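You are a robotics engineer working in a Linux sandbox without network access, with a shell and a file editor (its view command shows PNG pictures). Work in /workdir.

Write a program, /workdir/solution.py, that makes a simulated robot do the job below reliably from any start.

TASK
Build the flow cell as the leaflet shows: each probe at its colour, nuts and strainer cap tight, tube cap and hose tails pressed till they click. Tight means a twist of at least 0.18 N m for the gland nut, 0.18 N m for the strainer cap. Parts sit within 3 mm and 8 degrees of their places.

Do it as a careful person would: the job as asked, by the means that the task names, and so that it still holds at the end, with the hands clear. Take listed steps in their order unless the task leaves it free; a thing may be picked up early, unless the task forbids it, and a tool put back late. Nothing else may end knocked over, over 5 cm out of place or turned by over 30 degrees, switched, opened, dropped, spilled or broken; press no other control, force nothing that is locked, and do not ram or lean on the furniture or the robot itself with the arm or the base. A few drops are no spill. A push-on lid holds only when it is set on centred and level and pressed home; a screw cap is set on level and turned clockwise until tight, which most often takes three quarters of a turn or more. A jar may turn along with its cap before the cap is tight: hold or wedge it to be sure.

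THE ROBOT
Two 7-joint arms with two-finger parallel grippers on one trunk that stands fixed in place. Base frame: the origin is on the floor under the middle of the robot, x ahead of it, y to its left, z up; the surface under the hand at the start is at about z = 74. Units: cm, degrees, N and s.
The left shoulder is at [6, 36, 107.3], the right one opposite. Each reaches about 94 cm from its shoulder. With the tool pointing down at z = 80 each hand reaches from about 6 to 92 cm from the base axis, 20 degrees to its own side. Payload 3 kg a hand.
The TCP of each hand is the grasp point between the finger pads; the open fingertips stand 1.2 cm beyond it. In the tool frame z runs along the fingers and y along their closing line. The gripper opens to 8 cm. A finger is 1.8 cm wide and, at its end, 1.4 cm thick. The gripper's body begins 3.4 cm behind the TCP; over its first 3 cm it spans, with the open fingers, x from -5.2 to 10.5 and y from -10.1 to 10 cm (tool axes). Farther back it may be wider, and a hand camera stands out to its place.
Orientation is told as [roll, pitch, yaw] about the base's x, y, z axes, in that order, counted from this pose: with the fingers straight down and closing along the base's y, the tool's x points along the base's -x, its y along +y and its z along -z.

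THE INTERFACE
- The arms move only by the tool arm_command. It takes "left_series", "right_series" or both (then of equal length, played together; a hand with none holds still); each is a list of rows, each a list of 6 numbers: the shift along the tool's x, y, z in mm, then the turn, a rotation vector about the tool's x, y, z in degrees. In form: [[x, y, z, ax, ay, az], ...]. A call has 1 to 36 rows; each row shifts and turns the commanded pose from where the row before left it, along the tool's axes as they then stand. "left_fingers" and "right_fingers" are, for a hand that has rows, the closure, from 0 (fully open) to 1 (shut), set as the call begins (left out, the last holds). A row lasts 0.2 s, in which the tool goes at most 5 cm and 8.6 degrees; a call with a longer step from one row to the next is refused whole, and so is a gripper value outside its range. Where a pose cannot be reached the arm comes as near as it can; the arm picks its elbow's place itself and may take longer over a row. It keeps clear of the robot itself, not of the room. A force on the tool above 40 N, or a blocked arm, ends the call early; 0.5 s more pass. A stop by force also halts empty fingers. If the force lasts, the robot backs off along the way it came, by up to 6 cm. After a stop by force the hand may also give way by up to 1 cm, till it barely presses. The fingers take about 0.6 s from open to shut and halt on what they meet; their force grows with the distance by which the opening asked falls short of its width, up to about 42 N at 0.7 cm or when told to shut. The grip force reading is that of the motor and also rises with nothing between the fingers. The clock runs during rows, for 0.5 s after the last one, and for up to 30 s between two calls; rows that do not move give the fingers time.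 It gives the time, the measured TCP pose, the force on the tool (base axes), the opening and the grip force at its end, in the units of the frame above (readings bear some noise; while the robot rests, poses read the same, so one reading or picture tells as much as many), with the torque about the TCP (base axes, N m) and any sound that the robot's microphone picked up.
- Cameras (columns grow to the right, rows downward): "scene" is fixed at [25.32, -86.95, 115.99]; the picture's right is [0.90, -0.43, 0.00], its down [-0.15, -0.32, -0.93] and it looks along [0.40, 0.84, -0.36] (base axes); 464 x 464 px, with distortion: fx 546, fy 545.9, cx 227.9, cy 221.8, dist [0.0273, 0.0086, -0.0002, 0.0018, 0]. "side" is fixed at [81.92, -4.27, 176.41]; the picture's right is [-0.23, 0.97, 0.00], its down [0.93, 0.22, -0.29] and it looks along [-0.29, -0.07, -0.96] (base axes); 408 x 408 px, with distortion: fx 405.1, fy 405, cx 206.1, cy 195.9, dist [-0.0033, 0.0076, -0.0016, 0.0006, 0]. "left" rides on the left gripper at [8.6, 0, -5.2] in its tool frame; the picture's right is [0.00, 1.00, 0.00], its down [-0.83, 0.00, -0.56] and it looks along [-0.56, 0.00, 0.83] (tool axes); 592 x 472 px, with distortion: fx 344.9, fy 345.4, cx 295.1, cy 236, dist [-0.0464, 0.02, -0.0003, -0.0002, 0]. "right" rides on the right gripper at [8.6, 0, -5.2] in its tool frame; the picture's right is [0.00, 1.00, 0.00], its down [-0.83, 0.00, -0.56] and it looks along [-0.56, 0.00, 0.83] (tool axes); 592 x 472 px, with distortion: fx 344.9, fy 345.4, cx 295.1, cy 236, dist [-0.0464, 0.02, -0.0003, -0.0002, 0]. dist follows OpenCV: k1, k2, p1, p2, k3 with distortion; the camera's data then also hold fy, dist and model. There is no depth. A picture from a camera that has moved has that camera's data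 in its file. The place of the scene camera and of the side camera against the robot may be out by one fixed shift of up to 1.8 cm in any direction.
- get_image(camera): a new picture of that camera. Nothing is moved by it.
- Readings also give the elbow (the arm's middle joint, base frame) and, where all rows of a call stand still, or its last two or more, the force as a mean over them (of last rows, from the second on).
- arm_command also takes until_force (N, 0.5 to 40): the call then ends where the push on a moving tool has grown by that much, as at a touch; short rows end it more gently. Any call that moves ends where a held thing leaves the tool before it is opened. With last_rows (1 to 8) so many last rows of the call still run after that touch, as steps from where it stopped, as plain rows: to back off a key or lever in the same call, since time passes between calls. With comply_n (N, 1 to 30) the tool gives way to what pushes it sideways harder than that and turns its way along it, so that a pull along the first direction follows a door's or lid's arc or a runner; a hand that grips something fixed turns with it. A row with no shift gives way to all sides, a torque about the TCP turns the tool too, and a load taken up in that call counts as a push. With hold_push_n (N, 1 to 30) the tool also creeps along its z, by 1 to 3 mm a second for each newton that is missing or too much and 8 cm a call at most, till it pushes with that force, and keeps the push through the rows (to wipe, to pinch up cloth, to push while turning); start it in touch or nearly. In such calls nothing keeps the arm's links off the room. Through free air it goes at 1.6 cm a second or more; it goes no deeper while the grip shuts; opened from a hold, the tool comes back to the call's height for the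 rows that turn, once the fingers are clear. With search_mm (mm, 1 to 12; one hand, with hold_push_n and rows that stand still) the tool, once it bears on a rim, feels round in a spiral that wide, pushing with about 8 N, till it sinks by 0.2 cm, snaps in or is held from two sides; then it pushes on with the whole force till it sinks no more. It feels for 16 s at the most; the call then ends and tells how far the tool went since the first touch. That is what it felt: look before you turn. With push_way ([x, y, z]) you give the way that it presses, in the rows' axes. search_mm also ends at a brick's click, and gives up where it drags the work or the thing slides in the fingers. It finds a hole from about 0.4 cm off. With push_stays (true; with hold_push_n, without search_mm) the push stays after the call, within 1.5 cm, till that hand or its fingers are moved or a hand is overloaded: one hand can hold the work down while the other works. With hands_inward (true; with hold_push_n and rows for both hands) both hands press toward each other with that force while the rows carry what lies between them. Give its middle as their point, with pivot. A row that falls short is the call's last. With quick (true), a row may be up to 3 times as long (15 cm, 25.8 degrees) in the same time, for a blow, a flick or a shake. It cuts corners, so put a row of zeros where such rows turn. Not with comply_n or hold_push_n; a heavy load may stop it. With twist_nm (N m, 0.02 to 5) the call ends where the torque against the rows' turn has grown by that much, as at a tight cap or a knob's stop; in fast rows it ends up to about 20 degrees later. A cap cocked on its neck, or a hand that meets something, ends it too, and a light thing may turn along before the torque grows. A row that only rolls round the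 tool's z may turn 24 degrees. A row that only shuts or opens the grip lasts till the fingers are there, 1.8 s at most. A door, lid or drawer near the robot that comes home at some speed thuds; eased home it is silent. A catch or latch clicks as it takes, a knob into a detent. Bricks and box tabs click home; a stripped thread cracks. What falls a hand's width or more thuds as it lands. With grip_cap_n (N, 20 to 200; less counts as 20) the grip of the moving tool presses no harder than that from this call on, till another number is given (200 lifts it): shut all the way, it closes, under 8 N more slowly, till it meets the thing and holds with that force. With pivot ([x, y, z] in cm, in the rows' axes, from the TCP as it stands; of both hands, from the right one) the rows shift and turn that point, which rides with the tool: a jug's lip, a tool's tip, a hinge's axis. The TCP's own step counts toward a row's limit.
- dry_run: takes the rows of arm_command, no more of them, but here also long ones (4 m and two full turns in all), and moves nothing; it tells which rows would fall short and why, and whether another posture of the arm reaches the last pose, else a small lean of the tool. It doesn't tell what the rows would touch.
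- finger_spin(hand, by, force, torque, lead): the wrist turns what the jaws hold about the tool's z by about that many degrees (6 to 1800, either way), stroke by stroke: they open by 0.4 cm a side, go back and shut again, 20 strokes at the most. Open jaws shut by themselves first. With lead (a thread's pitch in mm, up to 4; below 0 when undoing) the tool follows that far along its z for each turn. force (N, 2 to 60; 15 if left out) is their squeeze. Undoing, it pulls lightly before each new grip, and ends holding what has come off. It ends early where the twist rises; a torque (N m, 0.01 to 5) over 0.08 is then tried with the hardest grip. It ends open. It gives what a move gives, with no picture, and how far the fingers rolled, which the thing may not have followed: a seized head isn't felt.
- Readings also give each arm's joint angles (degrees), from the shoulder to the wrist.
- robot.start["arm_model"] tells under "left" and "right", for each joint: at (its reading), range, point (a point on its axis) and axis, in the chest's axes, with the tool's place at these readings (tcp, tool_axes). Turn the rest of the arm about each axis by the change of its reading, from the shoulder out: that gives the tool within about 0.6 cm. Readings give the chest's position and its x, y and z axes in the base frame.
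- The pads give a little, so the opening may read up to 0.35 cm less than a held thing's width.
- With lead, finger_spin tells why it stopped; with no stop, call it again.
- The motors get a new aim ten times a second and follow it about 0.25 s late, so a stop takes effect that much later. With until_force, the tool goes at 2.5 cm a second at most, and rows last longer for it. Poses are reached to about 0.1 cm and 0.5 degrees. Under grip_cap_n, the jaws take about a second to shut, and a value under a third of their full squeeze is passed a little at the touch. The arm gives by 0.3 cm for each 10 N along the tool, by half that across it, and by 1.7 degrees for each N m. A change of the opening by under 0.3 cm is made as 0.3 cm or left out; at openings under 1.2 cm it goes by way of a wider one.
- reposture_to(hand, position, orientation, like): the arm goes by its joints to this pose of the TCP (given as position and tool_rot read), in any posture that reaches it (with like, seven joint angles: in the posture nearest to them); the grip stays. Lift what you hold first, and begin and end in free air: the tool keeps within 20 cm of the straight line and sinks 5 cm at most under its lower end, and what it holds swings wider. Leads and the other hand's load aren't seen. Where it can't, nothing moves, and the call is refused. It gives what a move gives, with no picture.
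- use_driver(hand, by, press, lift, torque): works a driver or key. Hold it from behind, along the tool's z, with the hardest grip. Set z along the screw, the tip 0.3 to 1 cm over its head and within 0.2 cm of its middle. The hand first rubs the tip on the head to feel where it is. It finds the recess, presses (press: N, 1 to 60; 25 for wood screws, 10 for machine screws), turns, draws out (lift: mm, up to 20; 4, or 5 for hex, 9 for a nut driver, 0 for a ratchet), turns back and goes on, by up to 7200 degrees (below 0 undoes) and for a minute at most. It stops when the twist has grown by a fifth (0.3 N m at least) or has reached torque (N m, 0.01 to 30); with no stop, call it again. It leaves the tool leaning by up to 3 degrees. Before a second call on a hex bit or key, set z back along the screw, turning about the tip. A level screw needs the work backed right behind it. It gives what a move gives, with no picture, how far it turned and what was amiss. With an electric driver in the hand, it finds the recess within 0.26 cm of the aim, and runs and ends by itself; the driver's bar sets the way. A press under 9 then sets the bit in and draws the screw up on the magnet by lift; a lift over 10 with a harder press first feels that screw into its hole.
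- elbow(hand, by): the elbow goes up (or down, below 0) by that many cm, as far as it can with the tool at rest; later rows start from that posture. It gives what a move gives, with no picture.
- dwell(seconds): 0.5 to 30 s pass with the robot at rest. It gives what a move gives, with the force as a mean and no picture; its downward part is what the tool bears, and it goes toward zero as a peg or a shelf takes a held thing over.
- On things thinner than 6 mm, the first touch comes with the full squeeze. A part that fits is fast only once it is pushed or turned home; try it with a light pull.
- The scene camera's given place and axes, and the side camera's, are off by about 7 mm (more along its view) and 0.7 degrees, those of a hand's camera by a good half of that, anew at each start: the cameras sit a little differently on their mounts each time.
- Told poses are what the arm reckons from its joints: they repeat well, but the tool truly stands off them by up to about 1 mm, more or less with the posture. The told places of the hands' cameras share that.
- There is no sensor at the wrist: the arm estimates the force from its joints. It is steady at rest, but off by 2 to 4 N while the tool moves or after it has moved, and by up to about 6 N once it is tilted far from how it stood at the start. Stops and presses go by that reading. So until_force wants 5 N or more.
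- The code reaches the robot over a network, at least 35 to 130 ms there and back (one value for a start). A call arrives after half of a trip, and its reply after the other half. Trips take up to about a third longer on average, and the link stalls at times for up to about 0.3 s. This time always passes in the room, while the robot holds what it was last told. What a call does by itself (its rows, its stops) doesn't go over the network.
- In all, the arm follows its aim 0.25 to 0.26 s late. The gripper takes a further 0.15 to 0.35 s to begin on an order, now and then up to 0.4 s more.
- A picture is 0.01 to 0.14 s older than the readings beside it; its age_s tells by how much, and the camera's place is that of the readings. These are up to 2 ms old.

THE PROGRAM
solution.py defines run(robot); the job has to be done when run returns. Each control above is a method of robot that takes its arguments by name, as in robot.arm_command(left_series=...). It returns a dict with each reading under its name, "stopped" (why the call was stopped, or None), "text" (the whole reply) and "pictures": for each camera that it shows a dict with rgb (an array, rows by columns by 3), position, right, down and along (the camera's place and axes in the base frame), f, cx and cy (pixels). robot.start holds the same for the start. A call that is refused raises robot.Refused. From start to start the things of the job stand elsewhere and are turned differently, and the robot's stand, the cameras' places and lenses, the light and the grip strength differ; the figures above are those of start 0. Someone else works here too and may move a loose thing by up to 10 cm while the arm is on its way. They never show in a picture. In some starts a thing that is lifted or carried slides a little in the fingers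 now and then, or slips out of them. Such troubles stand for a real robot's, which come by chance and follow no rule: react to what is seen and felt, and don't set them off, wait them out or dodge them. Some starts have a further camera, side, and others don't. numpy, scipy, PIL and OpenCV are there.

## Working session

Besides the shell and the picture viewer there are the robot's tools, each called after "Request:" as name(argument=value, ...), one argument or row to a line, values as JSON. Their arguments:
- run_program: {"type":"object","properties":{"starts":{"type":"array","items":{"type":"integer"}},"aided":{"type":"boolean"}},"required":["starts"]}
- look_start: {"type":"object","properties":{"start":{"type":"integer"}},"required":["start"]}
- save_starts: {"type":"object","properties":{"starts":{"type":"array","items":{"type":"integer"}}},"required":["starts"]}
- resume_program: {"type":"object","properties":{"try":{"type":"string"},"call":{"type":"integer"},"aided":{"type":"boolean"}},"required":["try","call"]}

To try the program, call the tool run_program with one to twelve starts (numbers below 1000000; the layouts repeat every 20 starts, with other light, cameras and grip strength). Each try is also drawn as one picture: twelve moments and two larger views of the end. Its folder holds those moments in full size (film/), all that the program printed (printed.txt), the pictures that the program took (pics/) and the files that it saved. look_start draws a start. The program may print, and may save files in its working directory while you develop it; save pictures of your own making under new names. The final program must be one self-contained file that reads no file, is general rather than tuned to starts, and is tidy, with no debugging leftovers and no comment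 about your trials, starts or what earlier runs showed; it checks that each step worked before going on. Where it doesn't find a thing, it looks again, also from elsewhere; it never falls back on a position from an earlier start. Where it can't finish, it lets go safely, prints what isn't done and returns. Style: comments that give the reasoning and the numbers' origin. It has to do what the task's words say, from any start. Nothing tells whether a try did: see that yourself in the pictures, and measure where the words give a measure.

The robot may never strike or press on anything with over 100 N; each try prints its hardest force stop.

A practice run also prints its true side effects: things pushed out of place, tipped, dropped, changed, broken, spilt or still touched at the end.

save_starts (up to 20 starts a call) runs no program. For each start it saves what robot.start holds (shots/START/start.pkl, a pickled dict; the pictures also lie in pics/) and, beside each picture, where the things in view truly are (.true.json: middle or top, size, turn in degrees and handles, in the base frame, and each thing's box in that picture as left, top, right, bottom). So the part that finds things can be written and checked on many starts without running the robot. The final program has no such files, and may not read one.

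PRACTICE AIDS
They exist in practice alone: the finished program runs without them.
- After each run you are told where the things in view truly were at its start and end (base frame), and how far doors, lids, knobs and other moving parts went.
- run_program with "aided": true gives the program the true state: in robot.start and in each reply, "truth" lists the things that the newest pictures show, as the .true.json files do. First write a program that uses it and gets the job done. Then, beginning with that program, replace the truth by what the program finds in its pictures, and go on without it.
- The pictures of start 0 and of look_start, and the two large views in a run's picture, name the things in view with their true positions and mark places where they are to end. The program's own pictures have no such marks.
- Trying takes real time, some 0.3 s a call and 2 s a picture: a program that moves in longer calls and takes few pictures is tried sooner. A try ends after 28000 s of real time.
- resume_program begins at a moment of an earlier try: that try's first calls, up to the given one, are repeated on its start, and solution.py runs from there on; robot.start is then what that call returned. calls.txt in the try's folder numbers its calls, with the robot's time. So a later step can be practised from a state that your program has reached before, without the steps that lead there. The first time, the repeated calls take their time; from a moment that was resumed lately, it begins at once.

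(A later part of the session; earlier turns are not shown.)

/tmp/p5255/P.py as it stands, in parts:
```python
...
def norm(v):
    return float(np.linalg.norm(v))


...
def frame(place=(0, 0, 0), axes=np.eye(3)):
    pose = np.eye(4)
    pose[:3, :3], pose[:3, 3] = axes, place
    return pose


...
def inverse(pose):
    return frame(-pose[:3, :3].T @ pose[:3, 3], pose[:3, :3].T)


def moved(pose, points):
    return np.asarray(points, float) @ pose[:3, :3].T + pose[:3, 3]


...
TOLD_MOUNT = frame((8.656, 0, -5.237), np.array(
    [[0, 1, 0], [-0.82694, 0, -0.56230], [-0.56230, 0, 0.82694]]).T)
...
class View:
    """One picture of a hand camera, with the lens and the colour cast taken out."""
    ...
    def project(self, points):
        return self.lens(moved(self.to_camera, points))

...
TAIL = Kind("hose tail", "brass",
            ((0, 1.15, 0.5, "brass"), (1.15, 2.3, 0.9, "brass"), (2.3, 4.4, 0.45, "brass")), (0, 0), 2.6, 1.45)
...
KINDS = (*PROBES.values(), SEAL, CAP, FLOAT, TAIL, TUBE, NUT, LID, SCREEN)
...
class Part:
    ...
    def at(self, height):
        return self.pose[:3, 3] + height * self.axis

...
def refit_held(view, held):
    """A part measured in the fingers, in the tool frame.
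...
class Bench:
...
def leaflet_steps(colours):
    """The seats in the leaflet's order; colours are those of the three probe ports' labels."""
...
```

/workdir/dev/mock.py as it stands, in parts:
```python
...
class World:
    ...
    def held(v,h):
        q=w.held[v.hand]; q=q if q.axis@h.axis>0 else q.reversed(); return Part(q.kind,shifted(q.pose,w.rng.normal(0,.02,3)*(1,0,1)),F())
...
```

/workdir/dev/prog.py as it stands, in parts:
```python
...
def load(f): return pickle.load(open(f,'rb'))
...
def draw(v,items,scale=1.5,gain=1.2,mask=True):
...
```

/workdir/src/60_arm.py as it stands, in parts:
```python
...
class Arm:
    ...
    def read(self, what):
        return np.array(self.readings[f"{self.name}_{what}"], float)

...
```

```bash
cd /workdir; cat dev/lib1.py | head -120; grep -n "get_image" dev/*.py | head -20; ls runs | head -40
```

```text
import sys; sys.path.insert(0,'/workdir/dev')
import fitblock as FB
D=dict(L=14.1,w=2.4,y0=1.0,zt=78.5,la=-1.3,lb=-0.41,lw=1.795,r0=0.95,z0=79.6,r1=0.89,z1=79.8,r4=1.05,z4=78.78,sy=-4.0,zs=77.2,rs=0.53,ro=0.98,zp=75.48,ix=8.8,iy=-4.0,iw=1.205,ih=0.555,px=14.48,py=5.98,pitch=6.0,ex=12.0,sx=12.0)
np.set_printoptions(precision=2,suppress=True,linewidth=170)
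class Arm:
    def __init__(s,b,h): s.b=b; s.h=h; s.sync()
    def sync(s): s.p,s.R=s.b.pose(s.h)
    @property
    def at(s): return s.b.pose(s.h)[0]
    def call(s,rows,gap=None,**kw):
        if gap is not None: kw[s.h+'_fingers']=float(np.clip(1-gap/8,0,1))
        s.b.last=o=s.b.r.arm_command(**{s.h+'_series':rows},**kw); return o
    def go(s,p,R=None,step=4.5,still=0,**kw):
        R=s.R if R is None else R; p=np.array(p,float)
        rv=Rot.from_matrix(s.R.T@R).as_rotvec(degrees=True); d=p-s.p
        n=int(max(1,np.ceil(np.linalg.norm(d)/step),np.ceil(np.linalg.norm(rv)/8.4))); rows=[];Rk=s.R
        for k in range(n):
            rows.append(list(map(float,np.r_[Rk.T@d*10/n,rv/n]))); Rk=Rk@Rot.from_rotvec(rv/n,degrees=True).as_matrix()
        o=s.call(rows+[[0]*6]*still,**kw); s.p,s.R=p,R
        if o['stopped'] or 'out of reach' in o['text']: s.sync()
        return o
    def up(s,d,**kw): return s.go(s.p+[0,0,d],**kw)
    def resync(s):
        e=s.at-s.p
        if np.linalg.norm(e)>0.12: print('   resync',e); s.sync()
    def rep(s,tag,ref=0):
        o=s.b.last;h=s.h
        extra={k:v for k,v in o.items() if not k.startswith(('left','right','chest')) and k not in('text','time_s','pictures','truth','stopped')}
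        print(f'{tag:14s} t{o["time_s"]:.0f}',s.at-ref,o[h+'_tool_rot'],'F',o[h+'_ft_force'],'T',o[h+'_ft_torque'],'gap',o[h+'_finger_gap'],o[h+'_finger_force'],(o['stopped'] or '')[:70],o.get('heard') or '')
def calibrate(b,a,blk):
    s=1 if a.h=='left' else -1; c=blk['centre']; pics=[]
    for k,(pi,ya,d) in enumerate([(10,0,26),(-5,-s*45,26),(10,-s*100,24),(5,s*30,24)]):
        a.go(*aim([c[0],c[1],78],d,pi,ya),still=1); pics.append(b.pic(a.h,f'{a.h}_c{k}'))
    x,_,_,_=FB.solve(pics,[c[0],c[1],np.radians(blk['yaw'])],[],D); a.x=x; print('calib',a.h,x[:9]); pickle.dump(x,open(a.h+'_cal.pk','wb'))
    a.port=lambda u,v,z:FB.place(np.array([u,v,z],float),x)
dev/e4.py:28:    o=robot.get_image(camera='left'); print(o['text'],[k for k in o])
dev/e6.py:115:                if k==1: seen=b.r.get_image(camera='scene').get('truth',[])+pickle.load(open(f'{a.h}_s{k}.pkl','rb'))['truth']
dev/hook.py:24:            if name == 'get_image':
dev/hookskip.py:24:            if name == 'get_image':
dev/lib0.py:24:        o=s.r.get_image(camera=c); s.n+=1
dev/mock.py:24:    def get_image(w,camera): w.pics+=1; return dict(pictures={camera:dict(tool=w.T[camera].copy(),hand=camera)})
002_start0
003_start2
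004_start1
004_start3
004_start5
004_start7
005_start4
006_start11
006_start17
006_start2
007_start41
007_start42
007_start43
007_start44
007_start46
007_start47
007_start48
007_start49
007_start50
007_start55
008_start20
008_start21
008_start22
008_start23
008_start24
008_start25
008_start26
008_start27
008_start28
008_start29
008_start41
008_start44
009_start30
009_start31
009_start32
009_start33
009_start34
009_start35
009_start36
009_start37
```

```bash
cd /workdir; cat dev/e4.py; head -c 2500 runs/005_start4/printed.txt; sed -n 15,60p dev/mock.py
```

```text
def run(robot):
    b=Bot(robot); np.set_printoptions(precision=2,suppress=True,linewidth=150); h='left'
    cp,cR=b.pose(h)
    def rep(tag):
        p,R=b.pose(h); print(tag,'t',b.last['time_s'],'err mm',(p-cp)*10,'deg',Rot.from_matrix(R@cR.T).as_rotvec(degrees=True),'F',b.last[h+'_ft_force'],b.last[h+'_ft_torque'],b.last['stopped'])
    def rel(p,R,step=4.5,still=0,**kw):
        nonlocal cp,cR
        rv=Rot.from_matrix(cR.T@R).as_rotvec(degrees=True); d=np.array(p)-cp
        n=int(max(1,np.ceil(np.linalg.norm(d)/step),np.ceil(np.linalg.norm(rv)/8.4))); rows=[];Rk=cR
        for k in range(n):
            rows.append(list(map(float,np.r_[Rk.T@d*10/n,rv/n]))); Rk=Rk@Rot.from_rotvec(rv/n,degrees=True).as_matrix()
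        b.last=robot.arm_command(left_series=rows+[[0]*6]*still,**kw); cp,cR=np.array(p,float),R
    for p,o in [([60,10,92],[0,0,0]),([65,-5,90],[0,0,-60]),([50,30,90],[0,10,40]),([60,10,92],[0,0,0])]:
        rel(p,rot_of(o)); rep('big')
        rel(p,rot_of(o)); rep('   zero')
    for d in ([.03,0,0],[.03,0,0],[.03,0,0],[-.03,0,0],[-.03,0,0],[0,.05,0],[0,.05,0],[0,-.05,0],[0,-.1,0],[0,0,-1]):
        rel(cp+d,cR); rep(str(d))
    rel(cp+[0,0,-3],cR,0.5,until_force=5); rep('until')
    rel(cp+[0,0,3],cR,1,still=2); rep('up')
    for f in (0.5,0.6,0.62,0.9,1,0.75):
        rel(cp,cR,left_fingers=f); print(f,b.last['time_s'],b.last['left_finger_gap'],b.last['left_finger_force'])
    rel(cp+[0,0,1],cR,left_fingers=0.3); print(b.last['time_s'],b.last['left_finger_gap'])
    rel(cp,cR@Rot.from_euler('z',48,degrees=True).as_matrix(),twist_nm=0.2); rep('twist'); print(b.last['text'])
    o=robot.dry_run(left_series=[[-400,0,0,0,0,0]]); print(o['text'],[k for k in o])
    o=robot.dry_run(left_series=[[-100,0,0,0,0,0],[0,0,0,0,0,300]]); print(o['text'])
    o=robot.dry_run(left_series=[[-10,0,0,0,0,0]]); print(o['text'])
    o=robot.dry_run(left_series=[[0,-390,-150,0,0,0]]); print(o['text'])
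    o=robot.get_image(camera='left'); print(o['text'],[k for k in o])
big t 1.4 err mm [ 0.4 -0.8 -0.1] deg [ 0.   0.1 -0.1] F [-2.5, -0.6, -0.6] [0.05, -0.22, 0.07] None
   zero t 2.1 err mm [ 0.1 -0.1 -0.1] deg [-0.1  0.  -0.1] F [-2.0, 0.0, 0.5] [0.01, -0.22, 0.05] None
big t 4.3 err mm [ 0.4  0.6 -0.3] deg [ 0.31  0.06 -0.4 ] F [-2.8, -1.2, -0.1] [0.08, -0.2, 0.08] None
   zero t 5.1 err mm [ 0.1  0.6 -0.4] deg [ 0.14 -0.04 -0.2 ] F [-2.9, -1.2, 0.6] [0.08, -0.16, 0.07] None
big t 8.0 err mm [ 0.   0.4 -0.9] deg [-0.23 -0.19  0.25] F [-1.4, -0.9, -0.7] [0.02, -0.16, 0.11] None
   zero t 8.8 err mm [ 0.1 -0.1 -0.6] deg [-0.09 -0.2  -0.07] F [0.1, 0.0, 0.0] [-0.04, -0.03, 0.12] None
big t 10.3 err mm [ 0.  -0.8 -0.2] deg [ 0.1  0.4 -0. ] F [-1.7, 1.7, -0.6] [-0.13, -0.03, 0.0] None
   zero t 11.1 err mm [-0.2 -0.3 -0.1] deg [-0.1  0.  -0.1] F [-1.1, 0.7, -2.6] [0.02, 0.03, -0.05] None
[0.03, 0, 0] t 11.8 err mm [-0.4  0.   0. ] deg [-0.1  0.  -0.1] F [-1.1, 0.6, -2.6] [0.03, 0.03, -0.05] None
[0.03, 0, 0] t 12.6 err mm [ 0.6  0.  -0.2] deg [-0.1  0.  -0.1] F [-2.1, -2.0, -1.8] [0.22, -0.04, 0.0] None
[0.03, 0, 0] t 13.4 err mm [ 0.3  0.  -0.2] deg [-0.1  0.  -0.1] F [-2.1, -1.9, -1.8] [0.21, -0.04, -0.01] None
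[-0.03, 0, 0] t 14.1 err mm [ 0.6  0.  -0.2] deg [-0.1  0.  -0.1] F [-2.2, -2.0, -1.8] [0.22, -0.04, 0.0] None
[-0.03, 0, 0] t 14.9 err mm [ 0.9  0.  -0.2] deg [-0.1  0.  -0.1] F [-2.1, -1.9, -1.8] [0.22, -0.03, -0.01] None
[0, 0.05, 0] t 15.6 err mm [ 0.1  0.4 -0.2] deg [-0.1  0.  -0.1] F [-2.2, -0.1, -0.9] [0.05, -0.11, 0.04] None
[0, 0.05, 0] t 16.4 err mm [ 0.2 -0.2 -0.2] deg [-0.1  0.  -0.1] F [-2.2, -0.1, -1.0] [0.05, -0.11, 0.03] None
[0, -0.05, 0] t 17.2 err mm [ 0.1  0.3 -0.2] deg [-0.1  0.  -0.1] F [-2.2, -0.2, -0.8] [0.06, -0.11, 0.03] None
[0, -0.1, 0] t 17.9 err mm [ 0.3 -0.2  0. ] deg [-0.1  0.  -0.1] F [-1.1, -0.8, -1.0] [0.12, -0.01, 0.06] None
[0, 0, -1] t 18.7 err mm [ 0.1 -0.4 -0.3] deg [-0.1  0.  -0.1] F [-0.3, -0.2, -1.9] [0.09, 0.02, 0.17] None
until t 20.4 err mm [ 0.  -0.7 -0.3] deg [-0.1  0.  -0.1] F [-2.8, 0.7, 0.1] [0.02, -0.27, 0.14] None
up t 22.0 err mm [ 0.2 -0.3 -0.3] deg [-0.1  0.  -0.1] F [-0.9, 0.8, -1.5] [-0.02, 0.04, -0.04] None
0.5 23.3 4.0 0.0
0.6 24.5 3.18 0.1
0.62 25.2 3.18 0.1
0.9 26.4 0.81 0.1
1 27.4 0.0 33.4
0.75 28.5 2.0 0.1
29.8 5.59
twist t 31.6 err mm [ 0.  -0.1  0.1] deg [ 0.07 -0.07 -0.1 ] F [-1.6, -0.7, -1.2] [0.13, -0.22, 0.06] None
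time_s: 31.6
left_position: [60.03, 9.94, 92.01]
left_tool_rot: [0.1, 0.0, -48.1]
left_ft_force: [-1.6, -0.7, -1.2]
left_ft_torque: [0.        w.rng=np.random.default_rng(s+1000*SEED); w.B=bench_of(s); w.B.loose=[Part(K[n],p) for n,p in PP[s]]; w.seats=leaflet_steps(['blue','yellow','red'])
        st=start(s); w.T={h:Arm(None,h,st).pose for h in SIDE}; w.gap={h:8. for h in SIDE}; w.held={h:None for h in SIDE}; w.t=0; w.force={h:np.zeros(3) for h in SIDE}
        w.turned=Counter(); w.clicked=set(); w.log=[]; w.pics=0; w.joints={h:st[h+'_joint angles'] for h in SIDE}; w.start=w.reply(None); w.sink=0
    def reply(w,stopped,**k):
        o=dict(stopped=stopped,text=str(stopped),time_s=w.t,**k)
        for h in SIDE:
            o[h+'_position']=w.T[h][:3,3]+w.rng.normal(0,.01,3); o[h+'_tool_rot']=Rotation.from_matrix(w.T[h][:3,:3]@FINGERS_DOWN).as_euler('xyz',degrees=True)
            o[h+'_finger_gap']=w.gap[h]; o[h+'_ft_force']=w.force[h]+w.rng.normal(0,.5,3); o[h+'_joint angles']=w.joints[h]
        return o
    def get_image(w,camera): w.pics+=1; return dict(pictures={camera:dict(tool=w.T[camera].copy(),hand=camera)})
    def seat_under(w,p):
        if p.kind.alike and p.axis[2]<0: p=p.reversed()
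        for q in w.seats:
            if q.kind is p.kind and q not in w.B.fitted and norm((q.place(w.B,80)-p.at(0))[:2])<.3 and p.axis[2]>.98 and (not q.mate or q.mate in w.B.fitted): return q,p
        return None,p
    def land(w,p,spread):
        q,p=w.seat_under(p)
        if q and (p.at(0)[2]<q.entry or q in w.clicked):
            w.B.fitted[q]=Part(p.kind,frame(q.place(w.B,q.home if p.kind is FLOAT or q in w.clicked else 79.33 if p.kind is NUT else q.let_go))); return
        k=p.kind; tip=np.degrees(np.arctan2(k.drums[0][2],k.length/2))
        for i in range(200):
            m=p.middle+w.rng.normal(0,spread+i*.05,3); ax=p.axis if spread<.5 else unit(w.rng.normal(0,1,3))
            ax=Z if angle_between(ax,Z)<tip else -Z if k.stubby and angle_between(ax,-Z)<tip else unit(ax*(1,1,0))
            if k.alike and ax[2]<0: ax=Z
            m[2]=w.B.floor_at(m)+(k.length/2 if ax[2] else k.radius); n=Part(k,along(m-k.length/2*ax,ax))
            if m[0]>44 and room(n.skin()+.03*Z,(1,1),w.B.obstacles())>0.005: break
        w.B.loose.append(n)
    def fingers(w,h,g):
        if g>w.gap[h]+.1 and w.held[h]:
            p=w.held[h]; w.held[h]=None
            if isinstance(p,Part) and not any(w.held.values()): w.land(p.carried(w.T[h]),.03)
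        if w.held[h]: return
        if g<w.gap[h]:
            o=[x for x in SIDE if x!=h][0]
            for tag,p in [(p,p) for p in w.B.loose]+list(w.B.fitted.items())[::-1]+([(None,w.held[o].carried(w.T[o]))] if isinstance(w.held[o],Part) else []):
                q=p.carried(inverse(w.T[h])); hh=np.clip((.5*Z-q.at(0))@q.axis,0,q.kind.length)
                if endwise(q): hh=q.kind.length/2
                if abs(q.at(hh)[1])>w.gap[h]/2 or norm(q.at(hh)[::2])>2: continue
                ax=Y*np.sign(q.axis[1]) if endwise(q) else unit(q.axis*(1,0,1)); q=q.placed(along(q.at(hh)*(1,0,1)-hh*ax,ax))
                if contact(q)[1]>0 and contact(q)[0]>g:
                    w.gap[h]=contact(q)[0]-.05
                    if isinstance(tag,Seat): w.held[h]=tag
                    else:
                        w.held[h]=q
                        if tag: w.B.loose.remove(tag)
                    return
```

```bash
cd /workdir; tail -c 2500 runs/005_start4/printed.txt; sed -n 20,30p dev/lib0.py; grep -n "pic(\|sync" dev/e5.py dev/e6.py dev/e7.py | head -30
```

```text
 [ 0.9  0.  -0.2] deg [-0.1  0.  -0.1] F [-2.1, -1.9, -1.8] [0.22, -0.03, -0.01] None
[0, 0.05, 0] t 15.6 err mm [ 0.1  0.4 -0.2] deg [-0.1  0.  -0.1] F [-2.2, -0.1, -0.9] [0.05, -0.11, 0.04] None
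[0, 0.05, 0] t 16.4 err mm [ 0.2 -0.2 -0.2] deg [-0.1  0.  -0.1] F [-2.2, -0.1, -1.0] [0.05, -0.11, 0.03] None
[0, -0.05, 0] t 17.2 err mm [ 0.1  0.3 -0.2] deg [-0.1  0.  -0.1] F [-2.2, -0.2, -0.8] [0.06, -0.11, 0.03] None
[0, -0.1, 0] t 17.9 err mm [ 0.3 -0.2  0. ] deg [-0.1  0.  -0.1] F [-1.1, -0.8, -1.0] [0.12, -0.01, 0.06] None
[0, 0, -1] t 18.7 err mm [ 0.1 -0.4 -0.3] deg [-0.1  0.  -0.1] F [-0.3, -0.2, -1.9] [0.09, 0.02, 0.17] None
until t 20.4 err mm [ 0.  -0.7 -0.3] deg [-0.1  0.  -0.1] F [-2.8, 0.7, 0.1] [0.02, -0.27, 0.14] None
up t 22.0 err mm [ 0.2 -0.3 -0.3] deg [-0.1  0.  -0.1] F [-0.9, 0.8, -1.5] [-0.02, 0.04, -0.04] None
0.5 23.3 4.0 0.0
0.6 24.5 3.18 0.1
0.62 25.2 3.18 0.1
0.9 26.4 0.81 0.1
1 27.4 0.0 33.4
0.75 28.5 2.0 0.1
29.8 5.59
twist t 31.6 err mm [ 0.  -0.1  0.1] deg [ 0.07 -0.07 -0.1 ] F [-1.6, -0.7, -1.2] [0.13, -0.22, 0.06] None
time_s: 31.6
left_position: [60.03, 9.94, 92.01]
left_tool_rot: [0.1, 0.0, -48.1]
left_ft_force: [-1.6, -0.7, -1.2]
left_ft_torque: [0.13, -0.22, 0.06]
left_finger_gap: 5.59
left_finger_force: 0.1
left_joint angles: [9.9, 20.4, 16.5, 115.7, -8.1, 44.9, -16.8]
left_elbow: [23.81, 30.48, 134.09]
right_position: [47.07, -20.6, 100.47]
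right_tool_rot: [0.0, 0.0, 0.0]
right_ft_force: [0.9, -0.1, 1.1]
right_ft_torque: [-0.01, 0.1, 0.04]
right_finger_gap: 7.99
right_finger_force: 0.0
right_joint angles: [11.7, -13.8, 8.8, 144.3, 2.8, 49.3, 18.5]
right_elbow: [6.09, -34.71, 139.88]
left joints allow a turn about the tool's z of: [220.0, -140.0]
chest position: [0.01, -0.01, 107.3]
chest axes: [[1.0, 0.0, 0.0], [0.0, 1.0, 0.0], [0.0, 0.0, 1.0]]
left hand would fall short: row 1 (row 1: the arm is stretched; short by 18.2 cm and 0.0 degrees; no clear posture reaches the last pose from here) ['stopped', 'text', 'left hand would fall short', 'pictures']
left hand would fall short: row 2 (row 2: joint 7 at its end (1 is at the shoulder); short by 0.0 cm and 77.0 degrees; another posture of the arm reaches the last pose)
every row is in reach
left hand would fall short: row 1 (row 1: the arm would meet the other arm; short by 14.4 cm and 0.0 degrees; no clear posture reaches the last pose from here; it does with the tool turned by [-22.0, -20.0, 0.0] degrees about the base axes)
taken ['stopped', 'text', 'taken', 'pictures']
            s.last=s.r.arm_command(**{h+'_series':rows[:36]},**kw); rows=rows[36:]
            if s.last['stopped']: print('STOP',s.last['stopped']); break
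        return s.last
    def pic(s,c,name=None):
        o=s.r.get_image(camera=c); s.n+=1
        p=o['pictures'][c]
        if name: pickle.dump(dict(pic=p,last={k:v for k,v in s.last.items() if k!='pictures'},truth=o.get('truth')),open(name+'.pkl','wb'))
        return p
def look_pose(cam,along_pitch,yaw=0):
    R=rot_of([0,along_pitch,yaw]); return np.array(cam)-R@np.array([8.6,0,-5.2]),R
CAM=np.array([8.6,0,-5.2]); ALONG=np.array([-0.5613,0,0.8276]); DOWN=np.array([-0.8276,0,-0.5613])
dev/e5.py:15:        a.go([p[0],p[1],92],Rr,gap=w+1.4); a.resync(); a.go(p+[0,0,4],still=1); b.pic(a.h,name+'_pre'); a.go(p,step=1.5,still=1); a.rep('at '+name,p)
dev/e5.py:18:        p=q+[0,0,s]; a.go([p[0],p[1],max(92,p[2]+2)],Rr); a.go(p+[0,0,1.5],step=3,still=1); b.pic(a.h,name+'_hover'); a.rep('hover '+name,p)
dev/e5.py:21:            a.call([[0]*6]*3,hold_push_n=10,search_mm=3); a.sync(); a.rep('  search',p)
dev/e5.py:24:        a.go(a.p,gap=w+1.0); a.go([a.p[0],a.p[1],max(a.p[2]+5,88)],step=2.5); a.resync(); b.pic(a.h,name+'_done')
dev/e5.py:29:        L.go(q+[0,0,3.2],gap=0,grip_cap_n=20); L.go(q+[0,0,1.2],step=.15,until_force=10); L.rep('  press',q+[0,0,1.2]); L.go([q[0],q[1],90]); L.resync()
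dev/e5.py:37:                b.last=robot.finger_spin(hand='left',by=720,force=20,torque=0.25,lead=1.5); L.sync(); L.rep('  spin',p)
dev/e5.py:40:                L.go(L.p,gap=0); L.call([[0,0,0,0,0,12]]*12,hold_push_n=4,twist_nm=0.4); L.sync(); L.rep('  turn',p)
dev/e5.py:41:                if k<4: L.go(L.p,gap=4.2); L.go(L.p,V); L.resync()
dev/e5.py:47:        b.last=robot.finger_spin(hand='right',by=720,force=20,torque=0.25,lead=1.5); R.sync(); R.rep('  spin',p)
dev/e5.py:52:    R.go(*aim(R.port(0,0,80),28,-10,0)); b.pic('right','end')
dev/e6.py:7:            a.go(*aim(t,d,pi,ya),still=1); b.pic(h,f'{h}_s{k}')
dev/e6.py:10:            a.go(*aim([c[0],c[1],78],d,pi,ya),still=1,gap=[8,4,2,0.][k]); b.pic(h,f'{h}_c{k}')
dev/e6.py:18:            a.go([c[0],c[1],max(top+5,87.5)],rot_of([0,0,ya]),still=1,gap=8); b.pic(h,f'{h}_p{i}')
dev/e6.py:27:        a.call([[0]*6],gap=4.3); a.sync(); back=b.last[key][1]+25 if key in b.last else -60
dev/e6.py:36:    a.call([[0]*6],gap=4.3); a.rep(' open',p); a.sync()
dev/e6.py:59:        a.go([p[0],p[1],92],Rr,gap=w+1.4); a.resync(); a.go(p+[0,0,3]); a.go(p,step=1.5,still=1)
dev/e6.py:62:        p=q+[0,0,s]; a.go([p[0],p[1],max(92,p[2]+2)],Rr); a.go(p+[0,0,1.5],step=3,still=1); b.pic(a.h,name+'_hover')
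dev/e6.py:65:            b.pic(a.h,name+'_touch'); a.call([[0]*6]*3,hold_push_n=10,search_mm=3); a.sync(); a.rep('  search',p)
dev/e6.py:68:        a.go(a.p,gap=w+1.0); a.go([a.p[0],a.p[1],max(a.p[2]+5,88)],step=2.5); a.resync(); b.pic(a.h,name+'_done')
dev/e6.py:75:        spin(b,L,np.r_[p[:2],82.4],'nut',start==41); L.go(L.p+[0,0,6]); b.pic('left','nut_done')
dev/e6.py:80:        spin(b,R,np.r_[p[:2],82.25],'cap',start==42); R.go(R.p+[0,0,6]); b.pic('right','cap_done')
dev/e6.py:96:            L.go(c+u*d,step=1,still=1); L.rep(f'ho left {d}',c+u*d); print(R.at-c,b.last['right_ft_force'],b.last['left_joint angles']); b.pic('left',f'ho{d}'); 
dev/e6.py:97:        b.pic('right','ho_r'); b.pic('scene','ho_s'); L.go(c+u*14)
dev/e6.py:102:        b.pic('scene','ff_s')
dev/e6.py:114:                a.go(*aim(t,d,pi,ya),still=1); b.pic(a.h,f'{a.h}_s{k}')
dev/e6.py:120:                    done.append(c); a.go([c[0],c[1],88],rot_of([0,0,rng.uniform(-50,50)]),still=1); b.pic(a.h,f'{a.h}_p{i}')
```

```bash
cd /workdir; cat > dev/logs.py <<'E'
import re,numpy as np,glob
def parse(f):
    out=[]
    for l in open(f):
        m=re.match(r'\s*(\d+)\s+([\d.]+)\s+([lr]) (\d+) (\{.*?\})?\s*\[(.*?)\] \[(.*?)\] F \[(.*?)\] T (\S+) g (\S+) (\S+)(.*)',l)
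        if m:
            v=lambda k:np.array(m[k].split(),float)
            out.append(dict(n=int(m[1]),t=float(m[2]),h=m[3],rows=int(m[4]),opt=m[5] or '',p=v(6),r=v(7),F=v(8),T=float(m[9]),g=float(m[10]),rest=m[12].strip(),kind='move'))
        elif ' look ' in l:
            m=re.match(r'\s*(\d+)\s+([\d.]+)\s+look (\w+) \[(.*?)\]',l); out.append(dict(n=int(m[1]),kind='look',h=m[3][0],p=np.array(m[4].split(),float)))
        else: out.append(dict(kind='other',text=l,h=None,n=int(l.split()[0])))
    return out
E
cat > dev/t21.py <<'E'
from logs import *
big=[];small=[]
for f in glob.glob('/workdir/runs/011_*/log.txt'):
    L=[e for e in parse(f) if e['kind']!='other']
    for h in 'lr':
        M=[e for e in L if e['h']==h]
        for i,e in enumerate(M):
            if e['kind']=='look' and i>0 and M[i-1]['kind']=='move':
                a=M[i-1]
                for b in M[i+1:i+4]:
                    if b['kind']=='look' or b['rest']: break
                    d=np.linalg.norm(b['p']-a['p'])
                    if d>15: big.append((a['r'][0],b['r'][0])); break
                b=M[i+1] if i+1<len(M) else None
                if b and b['kind']=='move' and not b['rest'] and np.linalg.norm(b['p']-a['p'])<4: small.append((a['r'][0],b['r'][0]))
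for x in (big,small):
    x=np.array(x); x=x[(abs(x)<1.5).all(1)]; print(len(x),x.std(0),np.corrcoef(x.T)[0,1],np.polyfit(x[:,0],x[:,1],1))
E
cd dev; python3 t21.py
```

```text
222 [0.18394049 0.22654747] -0.22301903615348573 [-0.27467796 -0.04601554]
379 [0.20097125 0.17458766] -0.070429323212707 [-0.06118333 -0.02972294]
```

```bash
cd /workdir; cat > dev/replay.py <<'E'
from prog import *
import json,glob,functools
from PIL import Image
KN={k.name:k for k in KINDS}
@functools.lru_cache(None)
def index(run):
    out=[]
    for f in sorted(glob.glob(f'/workdir/runs/{run}/pics/*.json')):
        if 'true' in f: continue
        j=json.load(open(f)); out.append((f[:-5]+'.png',np.array(j['position']),j))
    return out
def pp(t): return None if t is None else Part(KN[t[0]],t[1],None,t[2])
def look(run,n):
    d=load(f'/workdir/runs/{run}/look{n:04d}.pk'); pic=dict(d['pic'])
    ns=sorted(int(f[-7:-3]) for f in glob.glob(f'/workdir/runs/{run}/look*.pk'))
    I=[e for e in index(run) if not e[0].split('/')[-1].startswith('000')]
    e=I[ns.index(n)] if len(I)==len(ns) else min(I,key=lambda e:norm(e[1]-pic['position']))
    assert norm(e[1]-pic['position'])<.03
    pic['rgb']=np.array(Image.open(e[0]).convert('RGB'))
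    v=View(pic,d['mount'],d['gap'],d['offset']); v.truth=d['truth']; v.hand=d['hand']; v.held=pp(d['held']); v.file=e[0]
    seats=leaflet_steps(['blue','yellow','red']); v.seats=seats
    v.bench=Bench(d['block'],d['leaflet'],d['trays'],[pp(t) for t in d['loose']],{seats[k]:pp(t) for k,t in d['fitted'].items()})
    return v
def crop(v,point,half=70,scale=3,items=(),gain=1.2):
    im=draw(v,items,scale,gain,mask=False); c=(v.project(np.array([point]))[0]*scale).astype(int); h=int(half*scale)
    im=cv2.copyMakeBorder(im,h,h,h,h,cv2.BORDER_CONSTANT); c=np.clip(c,0,np.array(im.shape[1::-1])-2*h)
    return im[c[1]:c[1]+2*h,c[0]:c[0]+2*h].copy()
def sheet(ims,name,cols=4,labels=None):
    ims=[i.copy() for i in ims]
    for k,i in enumerate(ims):
        if labels: cv2.putText(i,str(labels[k]),(5,18),0,.55,(0,255,255),2)
    ims+=[0*ims[0]]*(-len(ims)%cols)
    cv2.imwrite(f'/workdir/v/{name}.png',np.vstack([np.hstack(ims[k:k+cols]) for k in range(0,len(ims),cols)]))
E
cat > dev/t22.py <<'E'
from replay import *
R='011_start62'; ims=[];L=[]
for n in (447,450,452,455,459,478,481,484,502,505,510,531):
    v=look(R,n); p=(70.15,-3.6,79) if n>447 else moved(v.tool,(0,0,2))
    ims.append(crop(v,p,60,3)); L.append(n)
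    print(n,[(t['name'],t.get('centre') or t.get('middle'),t.get('size')) for t in v.truth if 'tail' in t['name']] if v.truth else None)
sheet(ims,'a',4,L)
E
cd dev; python3 t22.py; ls ../runs/011_start62/pics | head -8
```

```text
447 [('hose tail', [56.0, 1.0, 99.2], [1.8, 1.8, 4.4])]
450 [('hose tail', [70.1, -3.7, 81.5], [1.8, 1.8, 4.4])]
452 [('hose tail', [70.1, -3.8, 79.5], [1.8, 1.8, 4.4])]
455 [('hose tail', [70.0, -3.9, 78.1], [1.8, 1.8, 4.4])]
459 [('hose tail', [70.0, -3.9, 78.1], [1.8, 1.8, 4.4])]
478 [('hose tail', [70.1, -3.9, 78.1], [1.8, 1.8, 4.4])]
481 [('hose tail', [70.1, -3.9, 78.1], [1.8, 1.8, 4.4])]
484 [('hose tail', [70.1, -3.9, 78.1], [1.8, 1.8, 4.4])]
502 [('hose tail', [70.1, -3.9, 78.1], [1.8, 1.8, 4.4])]
505 [('hose tail', [70.1, -3.9, 78.1], [1.8, 1.8, 4.4])]
510 [('hose tail', [70.1, -3.9, 78.1], [1.8, 1.8, 4.4])]
531 [('hose tail', [70.1, -3.8, 78.0], [1.8, 1.8, 4.4])]
000_left.json
000_left.png
000_right.json
000_right.png
000_scene.json
000_scene.png
000_side.json
000_side.png
```

View /workdir/v/a.png

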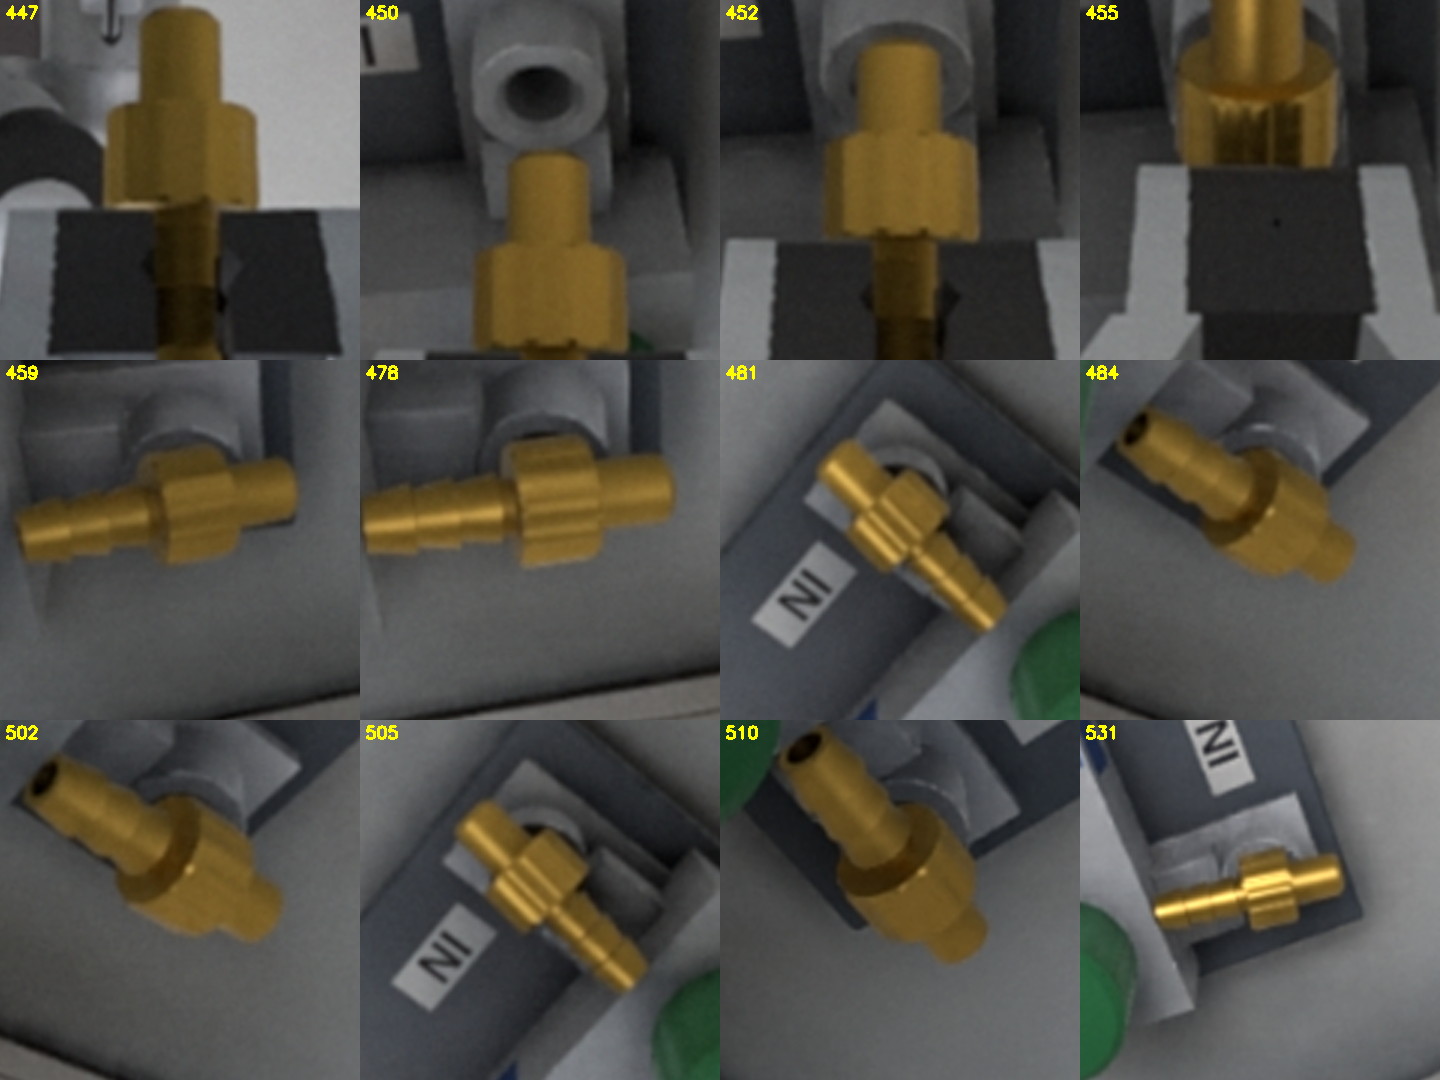

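```bash
cd /workdir; cat > dev/t23.py <<'E'
from replay import *
import re
for s in (62,63,64,65,67):
    R=f'011_start{s}'; print('==',s); off=None
    lines=open(f'/workdir/runs/{R}/log.txt').read().split('\n')
    for i,l in enumerate(lines):
        if '>> hand_over' in l or '!!' in l: print(l[:110])
        m=re.match(r'\s*(\d+).*= refit_held <(.*?) \[(.*?)\] ax\[(.*?)\]( sh\S+)?>',l)
        if not m: continue
        n=int(m[1]); d=load(f'/workdir/runs/{R}/look{n:04d}.pk'); k=KN[m[2]]
        pic=d['pic']; axes=np.column_stack([pic["right"], pic["down"], pic["along"]])
        tool=frame(np.add(pic['position'],d['offset']),Rotation.from_matrix(axes).as_matrix())@inverse(TOLD_MOUNT)
        if off is None:
            for q in (24,31):
                b=[t for t in load(f'/workdir/runs/{R}/look{q:04d}.pk')['truth'] if 'block' in t['name'] or 'manifold' in t['name']]
            print(b, d['block'][:2,3]); off=0
        T=[np.array(t.get('centre') or t.get('middle')) for t in d['truth'] if NAMES.get(t['name']) is k]
        est=np.array(m[3].split(),float)+k.length/2*np.array(m[4].split(),float)
        if not T: continue
        t=min((moved(inverse(tool),t) for t in T),key=lambda t:norm(t-est))
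        if norm(t-est)<3 and (k in (TAIL,) or norm(t-est)>.25): print(n,d['hand'],k.name,'est',est,'ax',m[4],'err',est-t,m[5])
E
cd dev; python3 t23.py
```

```text
== 62
[{'name': 'flow cell block', 'centre': [57.7, -5.5, 76.9], 'size': [29.0, 12.0, 5.8], 'yaw': 171.0, 'tilt': 0, 'foot_top_z': [74.0, 79.8]}] [57.68 -5.6 ]
434 right hose tail est [-0.5   0.01  1.26] ax -0.75  0.    0.67 err [0.16 0.13 0.56]  sh0.79
 434  701.3 >> hand_over right [8.4 left [55.99  3.04 99.69] [-90. -66.] gap2.3]
437 right hose tail est [-0.48  0.02  1.25] ax -0.74  0.    0.67 err [0.17 0.01 0.45]  sh0.64
447 left hose tail est [-0.08  0.02  1.79] ax  0.01  0.   -1.   err [ 0.2  -0.   -0.28]  sh0.53
450 left hose tail est [-0.1   0.03  1.77] ax  0.02  0.   -1.   err [ 0.3   0.04 -0.39]  sh0.58
452 left hose tail est [-0.09  0.03  1.76] ax  0.03  0.   -1.   err [ 0.26 -0.02 -0.33]  sh0.60
 454  732.9 !! insert the hose tail slipped out of the left hand
 477  757.3 !! press_home it did not click
 501  787.0 !! press_home it did not click
 528  826.0 !! press_home it did not click
 538  842.9 !! fetch the hose tail is no longer where it was
 556  877.0 >> hand_over right [9.8 left [56.    3.14 99.35] [-90. -44.] gap2.3]
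== 63
[{'name': 'flow cell block', 'centre': [70.0, -6.0, 76.9], 'size': [29.0, 12.0, 5.8], 'yaw': -89.0, 'tilt': 0, 'foot_top_z': [74.0, 79.8]}] [70.05 -5.97]
61 left seal est [0.13 0.   1.25] ax -0.21  0.   -0.98 err [ 0.09  0.04 -0.26]  sh0.67
64 left seal est [0.12 0.   1.24] ax -0.21  0.   -0.98 err [ 0.07  0.12 -0.22]  sh0.61
 169  275.2 !! tighten there is no room to turn it
 170  275.2 !! tighten there is no room to turn it
 171  275.2 !! tighten there is no room to turn it
 172  275.2 !! tighten there is no room to turn it
316 right screen est [-0.06 -0.01  2.49] ax -0.  0. -1. err [-0.27 -0.05  0.02]  sh0.72
 476  725.4 >> hand_over right [8.0 left [ 56.     1.98 100.51] [-90. -45.] gap2.3]
515 right hose tail est [-0.71  0.    0.31] ax -0.98  0.   -0.2  err [-0.06 -0.01 -0.11]  sh0.49
 515  779.8 >> hand_over right [10.5 left [ 56.     1.78 101.02] [-90. -51.] gap2.3]
517 right hose tail est [-0.7   0.01  0.32] ax -0.98  0.   -0.18 err [-0.06 -0.07 -0.08]  sh0.47
528 left hose tail est [ 0.51 -0.01  1.93] ax -0.38  0.   -0.92 err [-0.14  0.15 -0.13]  sh0.65
 531  809.3 !! insert the left hand was stopped on its way (out of reach)
533 left hose tail est [0.47 0.   2.04] ax -0.36  0.   -0.93 err [-0.3   0.09 -0.1 ]  sh0.64
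 536  812.9 !! insert the left hand was stopped on its way (out of reach)
538 left hose tail est [0.46 0.   2.13] ax -0.32  0.   -0.95 err [-0.31  0.09 -0.02]  sh0.71
 541  816.5 !! insert the left hand was stopped on its way (out of reach)
543 left hose tail est [0.44 0.01 2.16] ax -0.31  0.   -0.95 err [-0.33  0.1   0.01]  sh0.72
 546  820.1 !! insert the left hand was stopped on its way (out of reach)
== 64
[{'name': 'flow cell block', 'centre': [66.2, -5.9, 76.9], 'size': [29.0, 12.0, 5.8], 'yaw': -89.0, 'tilt': 0, 'foot_top_z': [74.0, 79.8]}] [66.22 -6.03]
61 left seal est [0.73 0.01 0.45] ax -0.81  0.   -0.59 err [ 0.3  -0.04 -0.5 ]  sh0.39
  70  156.1 !! fetch the seal is no longer where it was
 303  480.8 !! tighten there is no room to turn it
 304  480.8 !! tighten there is no room to turn it
 305  480.8 !! tighten there is no room to turn it
 306  480.8 !! tighten there is no room to turn it
323 left nut est [-0.03  0.    1.63] ax -0.01  0.   -1.   err [-0.25 -0.03  0.1 ]  sh0.81
 534  823.2 >> hand_over right [8.5 left [ 56.     2.36 100.1 ] [-90. -45.] gap2.3]
 538  829.2 >> hand_over right [8.0 left [55.98  2.74 99.85] [-90. -47.] gap2.3]
 567  896.4 !! insert it sticks 0.4 cm short of its seat
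 586  939.6 !! insert it sticks 0.8 cm short of its seat
 599  976.2 !! insert it sticks 0.9 cm short of its seat
 604  984.2 !! insert it has shifted in the fingers
 614 1001.2 !! fetch the hose tail is no longer where it was
 633 1041.9 >> hand_over right [10.3 left [ 56.     1.99 101.01] [-90. -59.] gap2.3]
 649 1073.3 !! insert the left hand was stopped on its way (out of reach)
 654 1077.1 !! insert the left hand was stopped on its way (out of reach)
 659 1080.9 !! insert the left hand was stopped on its way (out of reach)
== 65
[{'name': 'flow cell block', 'centre': [57.0, -4.6, 76.9], 'size': [29.0, 12.0, 5.8], 'yaw': 32.0, 'tilt': 0, 'foot_top_z': [74.0, 79.8]}] [56.95 -4.6 ]
43 left seal est [0.08 0.   1.  ] ax  0.01  0.   -1.   err [ 0.17 -0.06 -0.19]  sh0.51
45 left seal est [0.07 0.   1.01] ax  0.01  0.   -1.   err [ 0.11 -0.08 -0.23]  sh0.53
 155  266.1 !! fetch the nut is no longer where it was
 459  760.2 >> hand_over right [7.9 left [ 56.     1.91 100.53] [-90. -45.] gap2.3]
498 left hose tail est [-0.76  0.01  1.2 ] ax -1.    0.   -0.01 err [-0.04 -0.05 -0.04]  sh0.63
 498  814.9 >> hand_over left [10.2 right [56.01 -2.58 99.91] [ 90. -45.] gap2.3]
500 left hose tail est [-0.76  0.02  1.2 ] ax -1.    0.   -0.01 err [-0.18 -0.07 -0.05]  sh0.60
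510 right hose tail est [-0.03 -0.01  1.68] ax -0.02  0.   -1.   err [-0.09  0.15 -0.18]  sh0.74
513 right hose tail est [-0.03 -0.01  1.68] ax -0.02  0.   -1.   err [ 0.05 -0.09 -0.12]  sh0.74
515 right hose tail est [0.   0.   1.65] ax -0.04  0.   -1.   err [ 0.05 -0.1  -0.16]  sh0.49
518 right hose tail est [-0.    0.01  1.64] ax -0.05  0.   -1.   err [ 0.04 -0.09 -0.21]  sh0.45
== 67
[{'name': 'flow cell block', 'centre': [59.9, 6.8, 76.9], 'size': [29.0, 12.0, 5.8], 'yaw': 170.0, 'tilt': 0, 'foot_top_z': [74.0, 79.8]}] [59.93  6.73]
 159  267.8 !! tighten there is no room to turn it
 160  267.8 !! tighten there is no room to turn it
 161  267.8 !! tighten there is no room to turn it
 162  267.8 !! tighten there is no room to turn it
 245  389.0 !! fetch the nut is no longer where it was
507 left hose tail est [-0.75  0.    0.56] ax -0.98  0.    0.21 err [-0.09 -0.03 -0.08]  sh0.66
 507  800.1 >> hand_over left [9.1 right [ 56.    -2.34 100.18] [ 90. -45.] gap2.3]
509 left hose tail est [-0.77  0.01  0.55] ax -0.98  0.    0.2  err [-0.16  0.   -0.05]  sh0.59
520 right hose tail est [-0.27  0.    1.75] ax  0.16  0.   -0.99 err [-0.03  0.   -0.24]  sh0.79
523 right hose tail est [-0.27  0.    1.78] ax  0.16  0.   -0.99 err [ 0.04 -0.   -0.12]  sh0.84
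525 right hose tail est [-0.25  0.    1.78] ax  0.15  0.   -0.99 err [ 0.01 -0.04 -0.15]  sh0.86
```

```bash
cd /workdir; cat > dev/t24.py <<'E'
from replay import *
R='011_start62'; ims=[];L=[]
for n in (425,428,434,437,440,447):
    v=look(R,n); T=[t for t in v.truth if 'tail' in t['name']]; print(n,T,v.tool[:3,3])
    p=np.array(T[0]['centre']); items=[]
    if v.held:
        h=refit_held(v,v.held); items=[(h.outline,v.tool@h.pose)]; print('  prior',v.held.at(0),v.held.axis,'fit',h.at(0),h.axis, 'world',moved(v.tool,h.middle))
    im=crop(v,p,90,2.5,items); cv2.circle(im,(225,225),3,(0,0,255),-1)
    ims.append(im); L.append(n)
sheet(ims,'a',3,L)
E
cd dev; python3 t24.py
```

```text
425 [{'name': 'hose tail', 'centre': [55.0, -24.5, 74.9], 'size': [1.8, 1.8, 4.4], 'yaw': -85.0, 'tilt': 90, 'foot_top_z': [73.7, 76.1]}] [ 54.05 -22.45  88.73]
428 [{'name': 'hose tail', 'centre': [55.0, -24.5, 74.9], 'size': [1.8, 1.8, 4.4], 'yaw': -85.0, 'tilt': 90, 'foot_top_z': [73.7, 76.1]}] [ 55.8  -24.46  80.44]
434 [{'name': 'hose tail', 'centre': [54.9, -24.4, 88.1], 'size': [1.8, 1.8, 4.4], 'yaw': -85.0, 'tilt': 90, 'foot_top_z': [86.8, 89.3]}] [ 55.68 -24.44  88.69]
  prior [1.45 0.   0.13] [-0.98  0.    0.21] fit [ 1.15  0.01 -0.21] [-0.75  0.    0.67] world [ 54.99 -24.52  87.53]
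437 [{'name': 'hose tail', 'centre': [56.0, 1.1, 99.2], 'size': [1.8, 1.8, 4.4], 'yaw': -125.0, 'tilt': 34, 'foot_top_z': [96.7, 101.8]}] [56.01  0.1  98.93]
  prior [ 1.15  0.01 -0.21] [-0.75  0.    0.67] fit [ 1.15  0.02 -0.22] [-0.74  0.    0.67] world [56.    1.44 98.88]
440 [{'name': 'hose tail', 'centre': [56.0, 1.0, 99.3], 'size': [1.8, 1.8, 4.4], 'yaw': -125.0, 'tilt': 34, 'foot_top_z': [96.7, 101.8]}] [ 56.06   6.24 101.17]
447 [{'name': 'hose tail', 'centre': [56.0, 1.0, 99.2], 'size': [1.8, 1.8, 4.4], 'yaw': -125.0, 'tilt': 34, 'foot_top_z': [96.7, 101.7]}] [55.99  3.   99.79]
  prior [ 0.01 -0.    4.02] [ 0. -0. -1.] fit [-0.1   0.02  3.99] [ 0.01  0.   -1.  ] world [55.99  1.34 99.12]
```

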